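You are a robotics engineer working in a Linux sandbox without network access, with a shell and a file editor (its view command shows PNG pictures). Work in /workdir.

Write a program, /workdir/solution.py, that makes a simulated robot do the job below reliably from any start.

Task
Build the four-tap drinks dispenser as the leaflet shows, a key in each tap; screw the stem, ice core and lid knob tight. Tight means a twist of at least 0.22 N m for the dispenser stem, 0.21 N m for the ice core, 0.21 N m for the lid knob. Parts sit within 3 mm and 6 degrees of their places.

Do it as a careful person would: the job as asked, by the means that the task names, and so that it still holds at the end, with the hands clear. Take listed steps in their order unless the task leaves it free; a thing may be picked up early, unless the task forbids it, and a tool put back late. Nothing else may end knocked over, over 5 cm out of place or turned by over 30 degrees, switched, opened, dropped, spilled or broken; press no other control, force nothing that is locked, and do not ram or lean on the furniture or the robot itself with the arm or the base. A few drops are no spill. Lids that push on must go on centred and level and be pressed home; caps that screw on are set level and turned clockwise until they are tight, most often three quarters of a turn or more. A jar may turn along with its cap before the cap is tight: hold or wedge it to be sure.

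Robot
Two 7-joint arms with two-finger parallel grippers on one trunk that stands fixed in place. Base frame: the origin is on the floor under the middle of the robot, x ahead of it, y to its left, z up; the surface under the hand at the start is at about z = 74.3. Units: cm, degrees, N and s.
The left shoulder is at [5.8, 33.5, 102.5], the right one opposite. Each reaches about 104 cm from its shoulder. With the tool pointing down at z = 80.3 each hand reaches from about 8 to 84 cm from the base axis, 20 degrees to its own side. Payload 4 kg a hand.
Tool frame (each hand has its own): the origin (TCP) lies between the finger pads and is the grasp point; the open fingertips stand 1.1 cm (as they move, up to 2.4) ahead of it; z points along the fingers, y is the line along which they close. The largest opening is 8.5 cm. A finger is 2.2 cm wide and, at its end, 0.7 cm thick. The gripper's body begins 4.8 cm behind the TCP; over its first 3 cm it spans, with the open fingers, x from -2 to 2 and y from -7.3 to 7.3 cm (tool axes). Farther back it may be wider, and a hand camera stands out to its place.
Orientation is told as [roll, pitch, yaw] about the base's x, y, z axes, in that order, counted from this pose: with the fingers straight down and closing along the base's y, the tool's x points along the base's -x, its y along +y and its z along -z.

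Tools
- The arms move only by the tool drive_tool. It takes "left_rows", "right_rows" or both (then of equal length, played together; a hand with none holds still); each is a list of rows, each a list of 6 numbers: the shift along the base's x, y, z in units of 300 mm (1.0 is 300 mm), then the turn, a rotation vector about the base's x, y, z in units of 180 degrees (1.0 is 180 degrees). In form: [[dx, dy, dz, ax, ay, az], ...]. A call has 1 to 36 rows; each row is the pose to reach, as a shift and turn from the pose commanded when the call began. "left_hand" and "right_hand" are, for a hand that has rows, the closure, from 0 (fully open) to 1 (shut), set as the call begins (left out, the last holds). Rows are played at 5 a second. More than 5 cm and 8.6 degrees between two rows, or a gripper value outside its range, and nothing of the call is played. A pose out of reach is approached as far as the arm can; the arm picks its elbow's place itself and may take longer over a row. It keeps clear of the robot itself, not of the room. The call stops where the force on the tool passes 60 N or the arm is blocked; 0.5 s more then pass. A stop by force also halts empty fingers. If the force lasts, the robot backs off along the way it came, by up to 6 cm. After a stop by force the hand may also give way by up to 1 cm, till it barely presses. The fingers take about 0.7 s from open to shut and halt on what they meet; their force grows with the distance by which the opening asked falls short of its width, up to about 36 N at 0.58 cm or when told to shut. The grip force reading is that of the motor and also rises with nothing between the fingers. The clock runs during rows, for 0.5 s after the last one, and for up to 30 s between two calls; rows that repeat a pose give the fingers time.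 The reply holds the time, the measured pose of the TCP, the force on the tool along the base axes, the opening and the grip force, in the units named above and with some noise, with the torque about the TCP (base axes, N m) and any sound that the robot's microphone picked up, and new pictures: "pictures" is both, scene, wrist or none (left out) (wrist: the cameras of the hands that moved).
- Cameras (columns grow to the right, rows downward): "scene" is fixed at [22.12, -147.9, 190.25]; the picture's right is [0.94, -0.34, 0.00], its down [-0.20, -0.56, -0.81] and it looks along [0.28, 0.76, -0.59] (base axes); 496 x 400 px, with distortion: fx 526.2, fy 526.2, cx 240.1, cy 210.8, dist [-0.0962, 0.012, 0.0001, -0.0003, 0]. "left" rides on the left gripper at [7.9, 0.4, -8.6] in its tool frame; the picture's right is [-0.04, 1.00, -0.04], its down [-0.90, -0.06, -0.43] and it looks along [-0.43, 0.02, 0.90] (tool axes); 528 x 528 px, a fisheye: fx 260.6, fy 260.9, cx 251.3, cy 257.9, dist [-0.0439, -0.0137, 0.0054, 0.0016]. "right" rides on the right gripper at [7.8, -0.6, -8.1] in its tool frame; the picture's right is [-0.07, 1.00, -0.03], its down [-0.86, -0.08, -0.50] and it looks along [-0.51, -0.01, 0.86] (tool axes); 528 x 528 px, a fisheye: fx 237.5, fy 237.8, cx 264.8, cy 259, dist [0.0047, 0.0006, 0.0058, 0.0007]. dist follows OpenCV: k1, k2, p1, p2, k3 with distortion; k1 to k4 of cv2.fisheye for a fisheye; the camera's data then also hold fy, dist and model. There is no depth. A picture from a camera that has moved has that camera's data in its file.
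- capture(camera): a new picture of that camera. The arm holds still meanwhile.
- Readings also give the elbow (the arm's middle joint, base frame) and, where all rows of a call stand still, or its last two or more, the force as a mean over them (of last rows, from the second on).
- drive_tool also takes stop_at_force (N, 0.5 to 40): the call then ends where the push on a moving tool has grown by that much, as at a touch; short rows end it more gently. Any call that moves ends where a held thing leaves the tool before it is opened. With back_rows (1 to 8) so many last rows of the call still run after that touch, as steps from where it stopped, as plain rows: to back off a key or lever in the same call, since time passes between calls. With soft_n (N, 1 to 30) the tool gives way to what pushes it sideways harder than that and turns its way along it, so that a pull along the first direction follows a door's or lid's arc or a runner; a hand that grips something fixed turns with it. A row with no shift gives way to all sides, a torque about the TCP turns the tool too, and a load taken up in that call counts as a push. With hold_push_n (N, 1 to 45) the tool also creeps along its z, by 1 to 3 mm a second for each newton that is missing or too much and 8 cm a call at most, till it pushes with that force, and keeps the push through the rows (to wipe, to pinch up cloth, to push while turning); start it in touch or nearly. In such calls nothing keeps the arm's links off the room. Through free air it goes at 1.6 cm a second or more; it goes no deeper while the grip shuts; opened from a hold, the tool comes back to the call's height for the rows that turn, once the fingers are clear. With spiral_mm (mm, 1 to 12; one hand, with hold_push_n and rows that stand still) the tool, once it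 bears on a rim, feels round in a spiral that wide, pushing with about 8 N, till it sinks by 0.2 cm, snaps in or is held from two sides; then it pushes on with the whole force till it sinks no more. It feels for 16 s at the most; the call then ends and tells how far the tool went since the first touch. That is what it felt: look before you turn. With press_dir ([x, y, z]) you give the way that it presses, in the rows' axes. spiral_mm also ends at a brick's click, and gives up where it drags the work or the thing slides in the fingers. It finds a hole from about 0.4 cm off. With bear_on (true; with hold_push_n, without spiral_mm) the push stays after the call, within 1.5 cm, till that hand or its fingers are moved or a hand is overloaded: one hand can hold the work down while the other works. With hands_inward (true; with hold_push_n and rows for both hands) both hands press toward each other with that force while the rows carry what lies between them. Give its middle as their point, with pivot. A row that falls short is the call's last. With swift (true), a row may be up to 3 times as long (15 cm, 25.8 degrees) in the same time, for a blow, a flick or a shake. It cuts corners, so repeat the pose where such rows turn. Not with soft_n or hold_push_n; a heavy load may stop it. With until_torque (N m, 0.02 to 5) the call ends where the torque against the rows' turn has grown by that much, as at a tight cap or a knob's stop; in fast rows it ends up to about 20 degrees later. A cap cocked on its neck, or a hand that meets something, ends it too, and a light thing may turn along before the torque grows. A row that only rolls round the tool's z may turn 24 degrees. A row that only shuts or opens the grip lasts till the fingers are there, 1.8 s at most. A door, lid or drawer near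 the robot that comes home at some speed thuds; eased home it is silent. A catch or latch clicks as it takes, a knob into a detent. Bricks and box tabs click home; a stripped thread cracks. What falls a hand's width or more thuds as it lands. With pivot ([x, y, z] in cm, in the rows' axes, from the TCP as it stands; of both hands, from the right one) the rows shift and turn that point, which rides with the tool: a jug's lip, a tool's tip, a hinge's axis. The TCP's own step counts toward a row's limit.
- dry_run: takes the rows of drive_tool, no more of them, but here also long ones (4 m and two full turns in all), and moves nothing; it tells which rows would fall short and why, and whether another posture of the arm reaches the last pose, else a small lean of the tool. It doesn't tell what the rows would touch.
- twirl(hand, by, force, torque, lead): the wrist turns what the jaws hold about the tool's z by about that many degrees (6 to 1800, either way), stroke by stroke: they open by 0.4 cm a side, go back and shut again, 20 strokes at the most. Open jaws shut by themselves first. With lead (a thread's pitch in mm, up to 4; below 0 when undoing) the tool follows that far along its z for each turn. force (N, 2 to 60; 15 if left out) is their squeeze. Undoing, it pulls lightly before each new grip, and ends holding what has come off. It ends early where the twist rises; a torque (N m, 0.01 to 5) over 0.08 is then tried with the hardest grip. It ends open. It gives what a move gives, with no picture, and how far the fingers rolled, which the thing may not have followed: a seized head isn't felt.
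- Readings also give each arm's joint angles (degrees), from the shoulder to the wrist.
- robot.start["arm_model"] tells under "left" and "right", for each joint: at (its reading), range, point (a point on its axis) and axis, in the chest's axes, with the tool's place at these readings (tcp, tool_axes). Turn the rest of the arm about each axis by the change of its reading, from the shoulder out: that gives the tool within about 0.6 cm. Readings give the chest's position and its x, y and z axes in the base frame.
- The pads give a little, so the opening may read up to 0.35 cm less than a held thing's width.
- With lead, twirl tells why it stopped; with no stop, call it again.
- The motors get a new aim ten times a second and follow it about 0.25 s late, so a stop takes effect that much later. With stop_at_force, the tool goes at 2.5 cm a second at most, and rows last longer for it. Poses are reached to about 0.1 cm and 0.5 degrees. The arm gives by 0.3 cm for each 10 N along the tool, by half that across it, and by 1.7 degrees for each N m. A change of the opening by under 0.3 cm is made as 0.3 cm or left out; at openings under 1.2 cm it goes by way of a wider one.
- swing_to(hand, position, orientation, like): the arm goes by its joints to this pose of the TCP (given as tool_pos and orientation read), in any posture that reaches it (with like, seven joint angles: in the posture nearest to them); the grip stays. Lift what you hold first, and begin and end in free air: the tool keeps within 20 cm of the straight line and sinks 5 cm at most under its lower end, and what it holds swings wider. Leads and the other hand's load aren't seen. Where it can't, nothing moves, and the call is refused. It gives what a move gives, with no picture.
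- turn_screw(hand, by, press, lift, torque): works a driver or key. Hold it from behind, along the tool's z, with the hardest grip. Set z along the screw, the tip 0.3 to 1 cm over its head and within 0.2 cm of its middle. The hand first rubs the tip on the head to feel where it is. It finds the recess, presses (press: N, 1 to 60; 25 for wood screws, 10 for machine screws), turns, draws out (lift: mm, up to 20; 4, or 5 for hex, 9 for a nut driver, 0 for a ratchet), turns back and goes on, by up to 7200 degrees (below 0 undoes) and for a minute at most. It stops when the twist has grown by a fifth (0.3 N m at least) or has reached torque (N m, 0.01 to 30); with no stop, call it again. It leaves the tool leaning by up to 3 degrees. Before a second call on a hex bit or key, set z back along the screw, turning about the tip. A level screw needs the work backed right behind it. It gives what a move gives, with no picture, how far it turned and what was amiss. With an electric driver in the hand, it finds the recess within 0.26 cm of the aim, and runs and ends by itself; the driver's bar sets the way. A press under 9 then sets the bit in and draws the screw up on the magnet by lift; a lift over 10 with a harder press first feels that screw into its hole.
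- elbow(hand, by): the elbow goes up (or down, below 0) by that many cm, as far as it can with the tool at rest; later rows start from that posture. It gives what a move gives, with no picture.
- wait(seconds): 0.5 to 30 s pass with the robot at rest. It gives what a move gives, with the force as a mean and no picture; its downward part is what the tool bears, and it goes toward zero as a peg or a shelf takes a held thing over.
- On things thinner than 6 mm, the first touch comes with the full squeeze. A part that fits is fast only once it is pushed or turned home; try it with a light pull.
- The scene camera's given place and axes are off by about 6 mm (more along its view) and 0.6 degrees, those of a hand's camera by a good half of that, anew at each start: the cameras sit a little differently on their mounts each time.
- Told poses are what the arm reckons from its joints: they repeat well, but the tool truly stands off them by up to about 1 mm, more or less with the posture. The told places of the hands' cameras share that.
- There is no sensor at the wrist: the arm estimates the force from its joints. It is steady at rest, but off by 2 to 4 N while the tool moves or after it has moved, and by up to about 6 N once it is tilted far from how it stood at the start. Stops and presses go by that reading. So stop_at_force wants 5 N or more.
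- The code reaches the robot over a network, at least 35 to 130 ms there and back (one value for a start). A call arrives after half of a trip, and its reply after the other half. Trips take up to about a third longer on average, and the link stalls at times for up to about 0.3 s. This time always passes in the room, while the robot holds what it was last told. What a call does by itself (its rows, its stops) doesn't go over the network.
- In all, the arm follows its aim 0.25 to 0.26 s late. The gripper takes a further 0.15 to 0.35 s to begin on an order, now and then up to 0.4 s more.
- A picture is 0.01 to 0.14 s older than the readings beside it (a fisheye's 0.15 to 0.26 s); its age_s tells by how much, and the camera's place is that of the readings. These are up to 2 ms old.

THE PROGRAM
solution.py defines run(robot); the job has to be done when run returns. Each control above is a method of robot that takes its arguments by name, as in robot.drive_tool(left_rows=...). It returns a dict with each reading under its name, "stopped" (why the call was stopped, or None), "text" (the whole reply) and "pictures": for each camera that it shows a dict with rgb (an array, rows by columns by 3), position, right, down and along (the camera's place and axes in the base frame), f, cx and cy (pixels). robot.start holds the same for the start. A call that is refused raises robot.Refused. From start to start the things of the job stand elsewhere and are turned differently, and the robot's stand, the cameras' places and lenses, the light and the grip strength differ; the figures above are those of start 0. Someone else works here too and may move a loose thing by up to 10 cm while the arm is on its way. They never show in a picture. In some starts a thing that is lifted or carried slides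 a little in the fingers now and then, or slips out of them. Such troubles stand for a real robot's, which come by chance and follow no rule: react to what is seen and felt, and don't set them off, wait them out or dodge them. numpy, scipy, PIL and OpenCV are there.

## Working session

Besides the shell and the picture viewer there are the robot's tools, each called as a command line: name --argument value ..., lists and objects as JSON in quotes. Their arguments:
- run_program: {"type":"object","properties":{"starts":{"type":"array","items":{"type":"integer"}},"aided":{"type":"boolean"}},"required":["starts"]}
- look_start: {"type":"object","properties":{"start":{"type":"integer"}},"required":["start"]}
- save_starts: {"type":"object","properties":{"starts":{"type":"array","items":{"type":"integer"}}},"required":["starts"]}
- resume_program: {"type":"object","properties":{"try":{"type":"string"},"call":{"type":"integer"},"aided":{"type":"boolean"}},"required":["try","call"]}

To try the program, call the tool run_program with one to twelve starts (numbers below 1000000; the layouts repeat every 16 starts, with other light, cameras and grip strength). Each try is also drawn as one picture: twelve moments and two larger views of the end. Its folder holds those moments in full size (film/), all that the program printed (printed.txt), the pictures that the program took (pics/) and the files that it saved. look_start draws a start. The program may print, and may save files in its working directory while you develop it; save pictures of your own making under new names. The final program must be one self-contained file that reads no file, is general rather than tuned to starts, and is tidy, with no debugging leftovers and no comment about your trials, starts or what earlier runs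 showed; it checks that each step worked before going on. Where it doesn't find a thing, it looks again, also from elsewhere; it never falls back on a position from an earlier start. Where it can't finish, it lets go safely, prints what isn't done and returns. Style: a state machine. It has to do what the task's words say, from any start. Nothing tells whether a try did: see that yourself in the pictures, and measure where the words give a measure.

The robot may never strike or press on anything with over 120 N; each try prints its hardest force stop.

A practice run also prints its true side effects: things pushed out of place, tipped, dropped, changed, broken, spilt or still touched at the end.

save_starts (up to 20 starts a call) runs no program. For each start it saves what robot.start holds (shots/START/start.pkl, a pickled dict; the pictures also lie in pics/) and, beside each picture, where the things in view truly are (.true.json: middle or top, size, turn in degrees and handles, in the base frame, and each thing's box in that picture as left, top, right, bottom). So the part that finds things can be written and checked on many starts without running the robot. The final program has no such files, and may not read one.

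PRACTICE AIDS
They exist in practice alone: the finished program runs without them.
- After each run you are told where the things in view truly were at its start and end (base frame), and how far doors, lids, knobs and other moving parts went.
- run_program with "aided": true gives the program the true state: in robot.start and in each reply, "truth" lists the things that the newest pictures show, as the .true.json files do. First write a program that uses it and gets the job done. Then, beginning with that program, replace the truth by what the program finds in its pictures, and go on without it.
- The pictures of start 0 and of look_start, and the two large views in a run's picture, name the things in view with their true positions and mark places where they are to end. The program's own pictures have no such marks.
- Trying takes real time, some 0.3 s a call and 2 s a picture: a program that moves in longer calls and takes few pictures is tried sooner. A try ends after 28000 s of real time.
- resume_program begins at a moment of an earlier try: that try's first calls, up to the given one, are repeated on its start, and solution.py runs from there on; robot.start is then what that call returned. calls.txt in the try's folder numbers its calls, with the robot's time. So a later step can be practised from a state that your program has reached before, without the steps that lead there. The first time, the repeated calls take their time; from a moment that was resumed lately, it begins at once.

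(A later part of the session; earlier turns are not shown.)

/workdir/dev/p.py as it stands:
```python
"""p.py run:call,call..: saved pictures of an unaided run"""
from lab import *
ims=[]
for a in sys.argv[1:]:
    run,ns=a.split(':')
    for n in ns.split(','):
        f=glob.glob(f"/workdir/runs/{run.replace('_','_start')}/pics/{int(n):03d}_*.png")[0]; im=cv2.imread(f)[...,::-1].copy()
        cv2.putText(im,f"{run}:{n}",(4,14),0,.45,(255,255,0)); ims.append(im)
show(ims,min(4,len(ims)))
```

```bash
cd /workdir/dev; cat src/80_machine.py
```

```text
# ---------------------------------------------------------------- the state machine

# Hand poses (x, y, z, yaw, tilt) of the left and the right arm from which the table is surveyed.
SURVEY = [((50, 30, 104, 170, 28), (50, -22, 104, 190, 28)),
          ((76, 30, 103, 180, 28), (74, -26, 104, 180, 28)),
          ((74, 2, 103, 165, 30), (74, -56, 104, 170, 28)),
          ((54, 0, 102, 160, 20), (52, -54, 102, 170, 20)),
          ((60, 12, 98, 60, 0), (60, -40, 98, 70, 0)),
          ((62, 24, 96, 170, 0), (62, -28, 96, 190, 0)),
          ((60, 16, 98, 280, 0), (60, -22, 98, 310, 0))]
ELBOW_UP = {"left": [-10, 2, -10, 112, -6, 38, 12], "right": [-5, 4, -20, 111, 8, 38, -12]}
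SEARCH = [(55, -62), (78, -58), (82, -34), (56, -38), (56, -14), (82, -10), (56, 10), (82, 14), (80, 38), (56, 34)]
# Where to try again with a part that has caught: so far along the pads, and so far along the closing line.
PROBES = [(0, 0), (-0.1, 0), (-0.05, 0.17), (-0.05, -0.17), (-0.25, 0), (0.15, 0), (0, 0), (0.3, 0)]
STROKE, THREAD_PITCH, LIGHT_SQUEEZE = 262.0, 0.175, 0.2
MOST_STROKES = 20
MOST_TRIES = 28
MOST_SEARCHES = 3
# How many degrees a key may seem askew before it is pushed square, round by round.
ASKEW_LIMITS = (3.0, 4.5, 6.0, 6.0)


def hand_pose(x, y, z, yaw, tilt):
    return frame([x, y, z], tool_axes(yaw, tilt))


def elsewhere(attempt, distance):
    """A level shift that is nil at first and then points another way with each attempt."""
    return distance * min(attempt, 1) * heading(43 + 137 * attempt)


class State(Enum):
    SURVEY = auto()
    PLAN = auto()
    FIND = auto()
    APPROACH = auto()
    GRASP = auto()
    DRAW = auto()
    LIFT = auto()
    AIM = auto()
    LOWER = auto()
    SCREW = auto()
    RELEASE = auto()
    TIP = auto()
    CHECK = auto()
    INSPECT = auto()
    SQUARE = auto()
    RECOVER = auto()
    FINISH = auto()
    DONE = auto()


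class Builder:
    """The state machine. Each state is a method that returns the next state."""

    def __init__(self, robot):
        self.body = Body(robot)
        self.arm = self.body.arms[1]
        self.scene = self.planner = self.move = None
        self.held = None          # the pose of the part in the hand, in the tool's frame
        self.origin = None        # where that part was taken from
        self.misses = 0           # how often it failed to go in since then
        self.shaken = False       # whether a part has been tightened since all keys were seen in their taps
        self.nudged = 0           # how often keys were pushed square since that tightening
        self.tries = Counter()    # moves and setbacks, for each step of the leaflet
        self.searches = Counter()  # searches of the whole table that were in vain, for each kind

    def run(self):
        state = State.SURVEY
        while state is not State.DONE:
            try:
                state = getattr(self, state.name.lower())()
            except (Setback, ValueError, IndexError) as setback:
                print(f"{self.step.kind}, {state.name.lower()}: {setback}")
                self.tries[self.progress] += 1
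                if isinstance(setback, Slipped) and self.held is not None:
                    self.note_fall()
                if state is State.FINISH:
                    state = State.DONE
                else:
                    state = State.RECOVER if self.tries[self.progress] < MOST_TRIES + 4 else State.FINISH

    # ------------------------------------------------------------ helpers

    @property
    def progress(self):
        return len(self.scene.built) if self.scene else 0

    @property
    def undone(self):
        """The leaflet's steps that are still to do."""
        built = Counter(PARTS[thing.kind] for thing in (self.scene.built if self.scene else ()))
        return list((Counter(LEAFLET) - built).elements())

    @property
    def step(self):
        return (self.undone + LEAFLET[-1:])[0]

    @property
    def part(self):
        return PARTS[self.move.thing.kind]

    def carried(self):
        """The held part, brought up to date with the hand."""
        self.move.thing.pose = self.arm.pose @ self.held
        return self.move.thing

    def note_fall(self):
        """The held part has fallen: expect it in its place if it was over that, else on the table."""
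        thing, self.held = self.carried(), None
        fallen = thing.resting(np.r_[thing.middle[:2], self.scene.table.z]).pose
        thing.pose = self.move.goal if apart(thing.pose, self.move.goal) < 2 else fallen

    def balls(self, arm):
        """The hand's balls, with those of what it holds."""
        if self.held is None or arm is not self.arm:
            return np.vstack([hand_balls(round(gap, 1)) for gap in (arm.gap, FULL_GAP * (1 - arm.closure))])
        skin = self.move.thing.moved(self.held).point(self.move.thing.shape.skin)
        return np.vstack([hand_balls(round(arm.gap, 1)), np.c_[skin, np.full(len(skin), 0.2)]])

    def obstacles(self, roaming=0.0):
        table = [0, 0, 200, self.scene.table.z]
        return np.vstack([self.scene.pillars([] if self.held is None else [self.move.thing], roaming), table])

    def route(self, goal, arm=None):
        arm = arm or self.arm
        return arm.route(goal, self.balls(arm), self.obstacles(ROAMING))

    def raised(self, pose, least, roaming=0.0):
        """The pose, raised by at least so much and till the hand is clear of everything."""
        needed = lift_needed(pose[None], self.balls(self.arm), self.obstacles(roaming), 1.0)[0]
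        return shifted(pose, UP * max(least, needed))

    def way_out(self, pose):
        """Poses that lead from this one, at the part, to where nothing built hangs over the hand or what it holds."""
        roof = [thing.pillars() for thing in self.scene.roof(self.move.thing)]
        way, step = [pose], -BACK_OFF * pose[:3, 2]
        while roof and clearance(way[-1][None], self.balls(self.arm), np.vstack(roof))[0] < 1.1:
            way.append(shifted(way[-1], step))
            step = 1.5 * heading(bearing(way[-1][:3, 3] - self.scene.built[0].at))
        return way

    def down_to(self, pose):
        """Rows' poses that go across till they are over a nearby pose, and then straight down on it."""
        over = self.arm.leaned(shifted(pose, max((self.arm.aim - pose)[2, 3], 0.6) * UP), FULL_REACH + 0.5)
        return self.arm.route(over, self.balls(self.arm), self.obstacles(), 0.5) + straight(over, pose) + [pose]

    def park(self, arm):
        goal = hand_pose(38, 65 * arm.outward, 108, 180 + 40 * arm.outward, 5)
        if apart(arm.pose, goal) > 2:
            arm.go(self.route(goal, arm))
        if arm.twisted:
            arm.swing(goal, ELBOW_UP[arm.side])

    def take_arm(self, arm):
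        """Work with this arm, with the other one out of its way."""
        for other in self.body.arms:
            if other is not arm or arm.twisted:
                self.park(other)
        self.arm = arm

    def take_nearest_arm(self, point):
        self.take_arm(min(self.body.arms, key=lambda arm: np.linalg.norm(point - arm.shoulder)))

    def open_hand(self, by):
        self.arm.ask_gap(self.move.width + by)
        self.arm.stay(4)

    def shut_hand(self, squeeze=FULL_GAP, **options):
        self.arm.ask_gap(self.move.width - squeeze)
        self.arm.stay(6, **options)
        if abs(self.arm.gap - self.move.width) > 0.35:
            raise Setback("the fingers did not close on it")

    def look_from(self, pose, roaming=0.0):
        """A picture from as near to a pose as the arm's reach and the things around allow."""
        for reach in np.linspace(EASY_REACH + 1, FULL_REACH, 3):
            pose = self.raised(self.arm.within_reach(pose, reach), 0, roaming)
        return self.arm.look(self.route(pose))

    def look_around(self, point):
        """Three pictures of what lies round a point."""
        self.take_nearest_arm(point)
        arm, views, out = self.arm, [], bearing(point - self.arm.shoulder)
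        arm.ask_gap(0)
        for side in (-1, 0, 1):
            x, y, _ = point - (17 if side else 14) * heading(out + 85 * side)
            z = max(self.scene.table.z + 21, point[2] + 12)
            views.append(self.look_from(hand_pose(x, y, z, out + 180 + 25 * side, 26), ROAMING))
        return views

    def vantage(self, aligned, target):
        """A pose near the aligned one from which the camera looks steeply past the held part at the target's top."""
        arm, over = self.arm, self.raised(aligned, target.top[2] + 1.0 - self.move.goal[2, 3])
        marks = target.top + np.array([1.2 * heading(a) - z * UP for a in range(0, 360, 60) for z in (0, 1.5)])
        steepest = (target.top - arm.last_view.from_pose(over).eye) * [1, 1, 0]
        shifts = shifts_within(15, 1.5)
        for shift in sorted(shifts, key=lambda s: np.linalg.norm(s - steepest) + 0.6 * np.linalg.norm(s)):
            pose = shifted(over, shift)
            view, part = arm.last_view.from_pose(pose), self.move.thing.moved(pose @ self.held)
            hidden = [solid.hides(part.local(marks), part.local(view.eye)) for solid in part.shape.solids]
            if view.sees(marks).all() and not np.any(hidden) and arm.posture(self.raised(pose, 0))[0] < FULL_REACH:
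                return self.raised(pose, 0)
        return over

    def check_hold(self, view):
        """See whether the part has slid in the fingers, and if so, how it sits now."""
        if self.arm.gap < self.move.width - 0.35:
            raise Slipped("it is no longer in the fingers")
        pads = place(view.tool, (fingertip(self.move.width) - 0.7) * UP)
        self.held = np.linalg.inv(view.tool) @ refit_held(self.carried(), view, pads, self.part.play).pose

    def follow_stack(self, support, view, hiding):
        """See where a built part is now and move the others and the goal with it. Returns how far off it was."""
        seen = settle(support, [view], 0.6, hiding)
        if seen.match < LEAST_MATCH:
            nearby = np.linalg.norm((PLACES - support.at)[..., :2], axis=-1) < ROAMING + 2
            guesses = candidates(standing(support.kind, support.at[2], support.size), [view], nearby, 4)
            seen = best([seen] + [settle(guess, [view], 1.0, hiding) for guess in guesses])
            if not seen.certain:
                raise Setback(f"the {support.kind} is not where it was")
        change, distance = seen.pose @ np.linalg.inv(support.pose), apart(seen.pose, support.pose)
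        self.move.goal = change @ self.move.goal
        for thing in self.scene.built:
            thing.pose = change @ thing.pose
        return distance

    def target(self):
        """What the held part has to go on or into."""
        support = self.scene.named(self.part.support)
        if self.part.kind == "key":
            return Thing("tap", frame([*self.move.goal[:2, 3], support.at[2]]), support.size)
        return self.scene.named("stem") if self.part.kind == "seal" else support

    def nudges(self):
        """The strokes of the next round of pushing keys square."""
        rounds_left = self.nudged < len(ASKEW_LIMITS)
        return self.planner.nudges(self.scene.askew(ASKEW_LIMITS[self.nudged])) if rounds_left else []

    # ------------------------------------------------------------ states

    def survey(self):
        """Look over the whole table with both hands, calibrate their cameras and find the parts."""
        arms, views, aside = self.body.arms, [], elsewhere(self.tries[0], 3.0)
        for arm, pose in zip(arms, SURVEY[0]):
            arm.swing(shifted(hand_pose(*pose), aside), ELBOW_UP[arm.side])
            arm.ask_gap(0)
        for poses in SURVEY:
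            goals = {arm: shifted(hand_pose(*pose), aside) for arm, pose in zip(arms, poses)}
            self.body.play({arm: eased(partial(between, arm.aim, goal, spin=arm.spin_to(goal))) + [goal] * 2
                            for arm, goal in goals.items()}, pictures="wrist")
            views += [arm.view() for arm in arms]
        self.scene = Scene(views, {arm.side: arm.mount for arm in arms})
        self.planner = Planner(self.scene, arms)
        return State.PLAN

    def plan(self):
        """Choose the next move toward the leaflet's next step."""
        scene, step, self.move = self.scene, self.step, None
        self.tries[self.progress] += 1
        if self.tries[self.progress] >= MOST_TRIES or not (self.undone or self.shaken):
            return State.FINISH
        if (self.shaken and step.kind != "key") or any(map(scene.at_tap, scene.lost)):
            return State.INSPECT
        if not scene.waiting(step.kind) or scene.missing - set(self.searches):
            return State.FIND
        for thing in scene.waiting(step.kind):
            if scene.built and not step.twist and self.planner.seated(thing):
                scene.build(thing)
                return State.PLAN
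        move = self.planner.advance(step.kind)
        if move is None:
            scene.lose(scene.waiting(step.kind)[0])
            raise Setback("no hand can get at it")
        self.take_arm(move.arm)
        self.move = move
        return State.APPROACH

    def find(self):
        """Look again for the missing parts: round where they were last, then all over the table."""
        scene, points = self.scene, [thing.middle for thing in self.scene.lost]
        table = [np.r_[xy, scene.table.z] + elsewhere(self.searches[self.step.kind], 8.0) for xy in SEARCH]
        points += sorted(table, key=lambda point: min((np.linalg.norm(point - last) for last in points), default=0))
        while scene.missing and points:
            views = self.look_around(points[0])
            points = [point for point in points if np.linalg.norm(point - points[0]) > 7]
            scene.review(views)
            scene.regain(views)
        scene.lost, self.planner.site = [], None
        self.searches = Counter({kind: self.searches[kind] + 1 for kind in scene.missing})
        if scene.waiting(self.step.kind):
            return State.PLAN
        if self.searches[self.step.kind] >= MOST_SEARCHES:
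            return State.FINISH
        return State.INSPECT if self.shaken else State.PLAN

    def approach(self):
        """Come over the part and see exactly where it is now, and that its neighbours have stayed."""
        arm, move, scene, thing = self.arm, self.move, self.scene, self.move.thing
        arm.ask_gap(max(move.width + OPENING, 6.5))
        for roaming in (ROAMING, 0):
            pose = self.raised(self.way_out(thing.pose @ move.grip)[-1], 4.0, roaming)
            if roaming or np.linalg.norm((arm.aim - pose)[:3, 3]) > 1.5:
                view = arm.look(self.route(arm.within_reach(pose, FULL_REACH)) if roaming else straight(arm.aim, pose))
                scene.review([view], [thing])
                if not roaming or best_views(thing, [view], 1):
                    scene.follow(thing, view)
                if scene.lost:
                    return State.PLAN
        if thing.kind == "foot" and move.to_seat and np.linalg.norm(thing.at - move.goal[:3, 3]) < 0.8:
            scene.build(thing)
            return State.PLAN
        return State.GRASP

    def grasp(self):
        """Close the fingers on the part, and see how it sits in them."""
        arm, move, thing = self.arm, self.move, self.move.thing
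        pose = thing.pose @ move.grip
        self.planner.failed.append(pose)
        arm.ask_gap(move.width + move.opening)
        way = [shifted(pose, 3.5 * thing.pose[:3, 2]), pose] if self.part.rim else self.way_out(pose)[::-1]
        over = shifted(way[0], (arm.aim - way[0])[2, 3] * UP)
        arm.go(straight(arm.aim, over) + [over] * 3)
        arm.follow(straight(arm.aim, *way), stop_at_force=12)
        if np.linalg.norm((arm.pose - pose)[:3, 3]) > 0.45:
            raise Setback("the fingers met something")
        self.shut_hand(pictures="wrist")
        self.planner.failed.pop()
        view, closing = arm.view(), pose[:3, 1]
        self.origin, self.misses = thing.pose, 0
        thing.pose = shifted(thing.pose, closing * (closing @ (arm.pose - pose)[:3, 3]))
        if not self.part.rim:
            spread = np.array([0.1, 0.1, 0, 0.3, 0.3, 3 if thing.kind == "tap ring" else 0])
            thing.pose = refine(thing, [view], spread, self.scene.near(thing), pivot=thing.at).pose
        self.held = np.linalg.inv(arm.pose) @ thing.pose
        if self.part.rim:
            self.check_hold(view)
        if self.part.twist and move.to_seat and (np.abs(thing.at - move.goal[:3, 3]) < [2.3, 2.3, 1.0]).all():
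            move.goal[:2, 3] = thing.at[:2]
            return State.SCREW
        return State.DRAW if move.drawn else State.LIFT

    def draw(self):
        """Slide the part along the table."""
        self.arm.go(straight(self.arm.aim, shifted(self.arm.aim, (self.move.goal - self.origin)[:3, 3])))
        return State.RELEASE

    def lift(self):
        """Take the part from under what hangs over it, lift it, and see that it has come along."""
        way = self.way_out(self.arm.aim)
        self.check_hold(self.arm.look(straight(*way, shifted(way[-1], 3.5 * UP))))
        return State.AIM

    def aim(self):
        """Carry the part to where the camera sees both it and its goal, and measure both."""
        move, scene = self.move, self.scene
        aligned = move.goal @ np.linalg.inv(self.held)
        if not (move.to_seat and scene.built):
            self.check_hold(self.arm.look(self.route(self.raised(aligned, 3.0))))
            return State.LOWER
        view = self.arm.look(self.route(self.vantage(aligned, self.target())))
        self.check_hold(view)
        support = scene.named(self.part.support)
        hiding = [self.carried()] + scene.built[scene.built.index(support) + 1:]
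        if self.follow_stack(support, view, hiding) > 1:
            return State.AIM
        if self.part.kind == "key":
            move.goal[:2, 3] = refine(self.target(), [view], np.array([0.03, 0.03, 0, 0, 0, 0]), hiding).at[:2]
        return State.LOWER

    def lower(self):
        """Line the part up over its goal and bring it down gently till it bears."""
        arm, move, part, size = self.arm, self.move, self.part, self.scene.size
        if not move.to_seat:
            part = Part(part.kind, 0.0, 1.0, "", part.width, part.tips, rub=NEVER)
        probe = turn(UP * bearing(arm.aim[:3, 0]))[:, :2] @ PROBES[self.misses % len(PROBES)]
        home = shifted(move.goal, probe) @ np.linalg.inv(self.held)

        def height():
            return (arm.pose - home)[2, 3]

        arm.go(self.down_to(shifted(home, ((part.entry - part.seat) * size + 1.0) * UP)))
        miss = (move.goal[:3, 3] + probe - self.carried().at) * [1, 1, 0]
        arm.sink(height() - (0.9 if part.stir else part.stop * size), miss)
        if part.stir and height() < 1.4:
            arm.go(helix(shifted(arm.aim, (0.75 - height()) * UP), part.stir, 0.45))
            arm.sink(height() - part.stop, step=0.1)
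        if height() > part.slack * size and self.misses >= part.rub:
            arm.stay(3, hold_push_n=8, spiral_mm=3, press_dir=[0, 0, -1])
        if height() > part.slack * size:
            raise Setback("it caught on the way down")
        return State.SCREW if part.twist else State.RELEASE

    def screw(self):
        """Turn the part clockwise, stroke by stroke, till it has twice running held more than the twist asked for.

        The ice core is spun home in a light grip that then slips, so as to rattle the keys as little as may be.
        """
        arm, start, proofs = self.arm, self.arm.pose, 0
        axis, self.held = (self.move.goal[:2, 3] + self.carried().at[:2]) / 2, None
        angles = np.arange(0, np.clip(arm.roll + ROLL_LIMIT, 40, 150), ROW_TURN)
        arm.follow([turned(arm.aim, -angle * UP, np.r_[axis, 0]) for angle in angles], hold_push_n=5)
        for _ in range(MOST_STROKES):
            if yaw_between(start, arm.pose) > 70:
                axis = pivot_between(start, arm.pose)
            loaded = arm.read("ft_torque")[2]
            self.open_hand(1.4)
            proofs = proofs + 1 if loaded - arm.read("ft_torque")[2] > self.part.twist + 0.04 else 0
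            if proofs == 2:
                self.move.goal[:2, 3] = axis
                return State.CHECK
            centred = frame([*axis, arm.pose[2, 3]], tool_axes(yaw_and_tilt(arm.pose)[0]))
            back = rolled(centred, -15 if proofs else arm.roll - ROLL_LIMIT)
            arm.go([centred] + back)
            arm.go(back[-1:])
            spin = self.part.kind == "ice core" and not proofs
            self.shut_hand(LIGHT_SQUEEZE if spin else FULL_GAP)
            start = arm.pose
            with suppress(Slipped):
                if spin:
                    arm.follow(rolled(arm.aim, STROKE, pitch=THREAD_PITCH))
                    self.shut_hand()
                elif not proofs:
                    arm.follow(rolled(arm.aim, STROKE, 10), hold_push_n=5, until_torque=0.3)
                arm.follow(rolled(arm.aim, self.part.proof, 2.1))
        raise Setback("it did not get tight")

    def release(self):
        self.carried()
        self.held = None
        self.open_hand(1.2)
        return State.TIP if round(lean(self.move.goal)) == TIPPING_LEAN else State.CHECK

    def tip(self):
        """Draw the fingers slowly from under a part that stands on its edge, so that it sinks flat; then look."""
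        arm, away = self.arm, heading(bearing(-self.arm.aim[:3, 2]))
        self.scene.lose(self.move.thing)
        arm.go([self.raised(shifted(arm.aim, distance * away), 0) for distance in np.linspace(0.3, 9, 30)])
        return State.PLAN

    def check(self):
        """Rise from the part and see that it stays where it belongs."""
        arm, move, scene, thing = self.arm, self.move, self.scene, self.move.thing
        thing.pose = move.goal
        view, others = arm.look(straight(arm.aim, self.raised(arm.aim, 4.0))), scene.near(thing)
        if thing.kind == "key" and move.to_seat:
            seen = key_in(move.goal, thing.size, view, others)
        else:
            seen = settle(thing, [view], 0.6, others)
        if not seen or seen.match < LEAST_MATCH or (move.to_seat and apart(seen.pose, move.goal) > 0.35):
            raise Setback("it is not in its place")
        thing.pose = (level_or_cocked(seen, view) if thing.kind == "lid" and move.to_seat else seen).pose
        if move.to_seat and lean(thing.pose) < 2.5:
            scene.build(thing)
            if self.part.twist and PARTS["key"] not in self.undone:
                self.shaken, self.nudged = True, 0
        return State.PLAN

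    def inspect(self):
        """Look along the blade of each key, as tightening a part can shake the keys round or out."""
        self.take_nearest_arm(self.scene.built[0].at)
        arm, views = self.arm, []
        arm.ask_gap(0)
        for seat in self.scene.key_seats:
            poses = [seat @ frame([3.2 * end, -4.5, 6.5], tool_axes(270 - 60 * end)) for end in (1, -1)]
            pose = min(poses, key=lambda pose: abs(arm.posture(pose)[3]))
            views.append(self.look_from(arm.leaned(pose, EASY_REACH, arm.last_view.from_pose(pose).eye)))
        self.scene.review_keys(views)
        if self.nudges():
            return State.SQUARE
        self.shaken = self.step.kind == "key"
        return State.PLAN

    def square(self):
        """Push the blades of askew keys crosswise with the sides of the fingertips."""
        nudges, self.nudged = self.nudges(), self.nudged + 1
        for arm, (*stroke, back) in nudges:
            self.take_arm(arm)
            arm.ask_gap(NUDGE_GAP)
            arm.go(self.route(stroke[0]))
            for pose in stroke[1:]:
                arm.follow(list(between(arm.aim, pose, np.linspace(0.1, 1, 10))), stop_at_force=6)
            arm.go(straight(arm.aim, back) + [back])
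        return State.INSPECT

    def recover(self):
        """After a setback: aim a held part anew or take it back; else let go, rise and look for it."""
        arm, move = self.arm, self.move
        if move is None:
            return State.PLAN if self.scene else State.SURVEY
        way = self.way_out(arm.aim)
        if self.held is None:
            self.open_hand(move.opening)
            self.scene.lose(move.thing)
            clear = self.raised(way[-1], 0.5)
            arm.go(straight(*way, clear, arm.within_reach(self.raised(clear, 0.5, ROAMING), FULL_REACH)))
            return State.PLAN
        self.misses += 1
        if self.misses >= self.part.offers or self.tries[self.progress] >= MOST_TRIES:
            move.goal, move.to_seat = self.origin, False
        arm.go(straight(*way, self.raised(way[-1], 1.0)))
        return State.AIM

    def finish(self):
        """Take the hands clear and tell what is left undone."""
        askew = self.scene.askew(ASKEW_LIMITS[-1]) if self.scene else []
        undone = [part.kind for part in self.undone] + ["squaring a key"] * len(askew)
        print("Not done: " + ", ".join(undone) if undone else "The dispenser is built.")
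        if self.held is not None:
            self.arm.follow(straight(self.arm.aim, shifted(self.arm.aim, -30 * UP)), stop_at_force=6)
            self.release()
        for arm in self.body.arms if self.scene else ():
            self.park(arm)
        return State.DONE


def run(robot):
    Builder(robot).run()
```

```bash
cd /workdir/dev; python p.py 071_116:435,436,437,438; cp ../pics/m.png ../pics/m116.png; python p.py 071_121:208,211,212,213,215,216,217,218; ls ../runs/071_start121/pics | sed -n 40,80p; cat ../runs/071_start121/printed.txt
```

```text
023_right.png
024_right.json
024_right.png
030_right.json
030_right.png
031_right.json
031_right.png
035_right.json
035_right.png
036_right.json
036_right.png
038_right.json
038_right.png
044_right.json
044_right.png
047_left.json
047_left.png
048_left.json
048_left.png
052_left.json
052_left.png
053_left.json
053_left.png
055_left.json
055_left.png
061_left.json
061_left.png
064_right.json
064_right.png
067_right.json
067_right.png
069_right.json
069_right.png
070_right.json
070_right.png
075_right.json
075_right.png
077_right.json
077_right.png
079_left.json
079_left.png
key, lower: it caught on the way down
seal, lower: it caught on the way down
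seal, aim: it is no longer in the fingers
Not done: seal, globe, ice core, strainer, lid, knob
```

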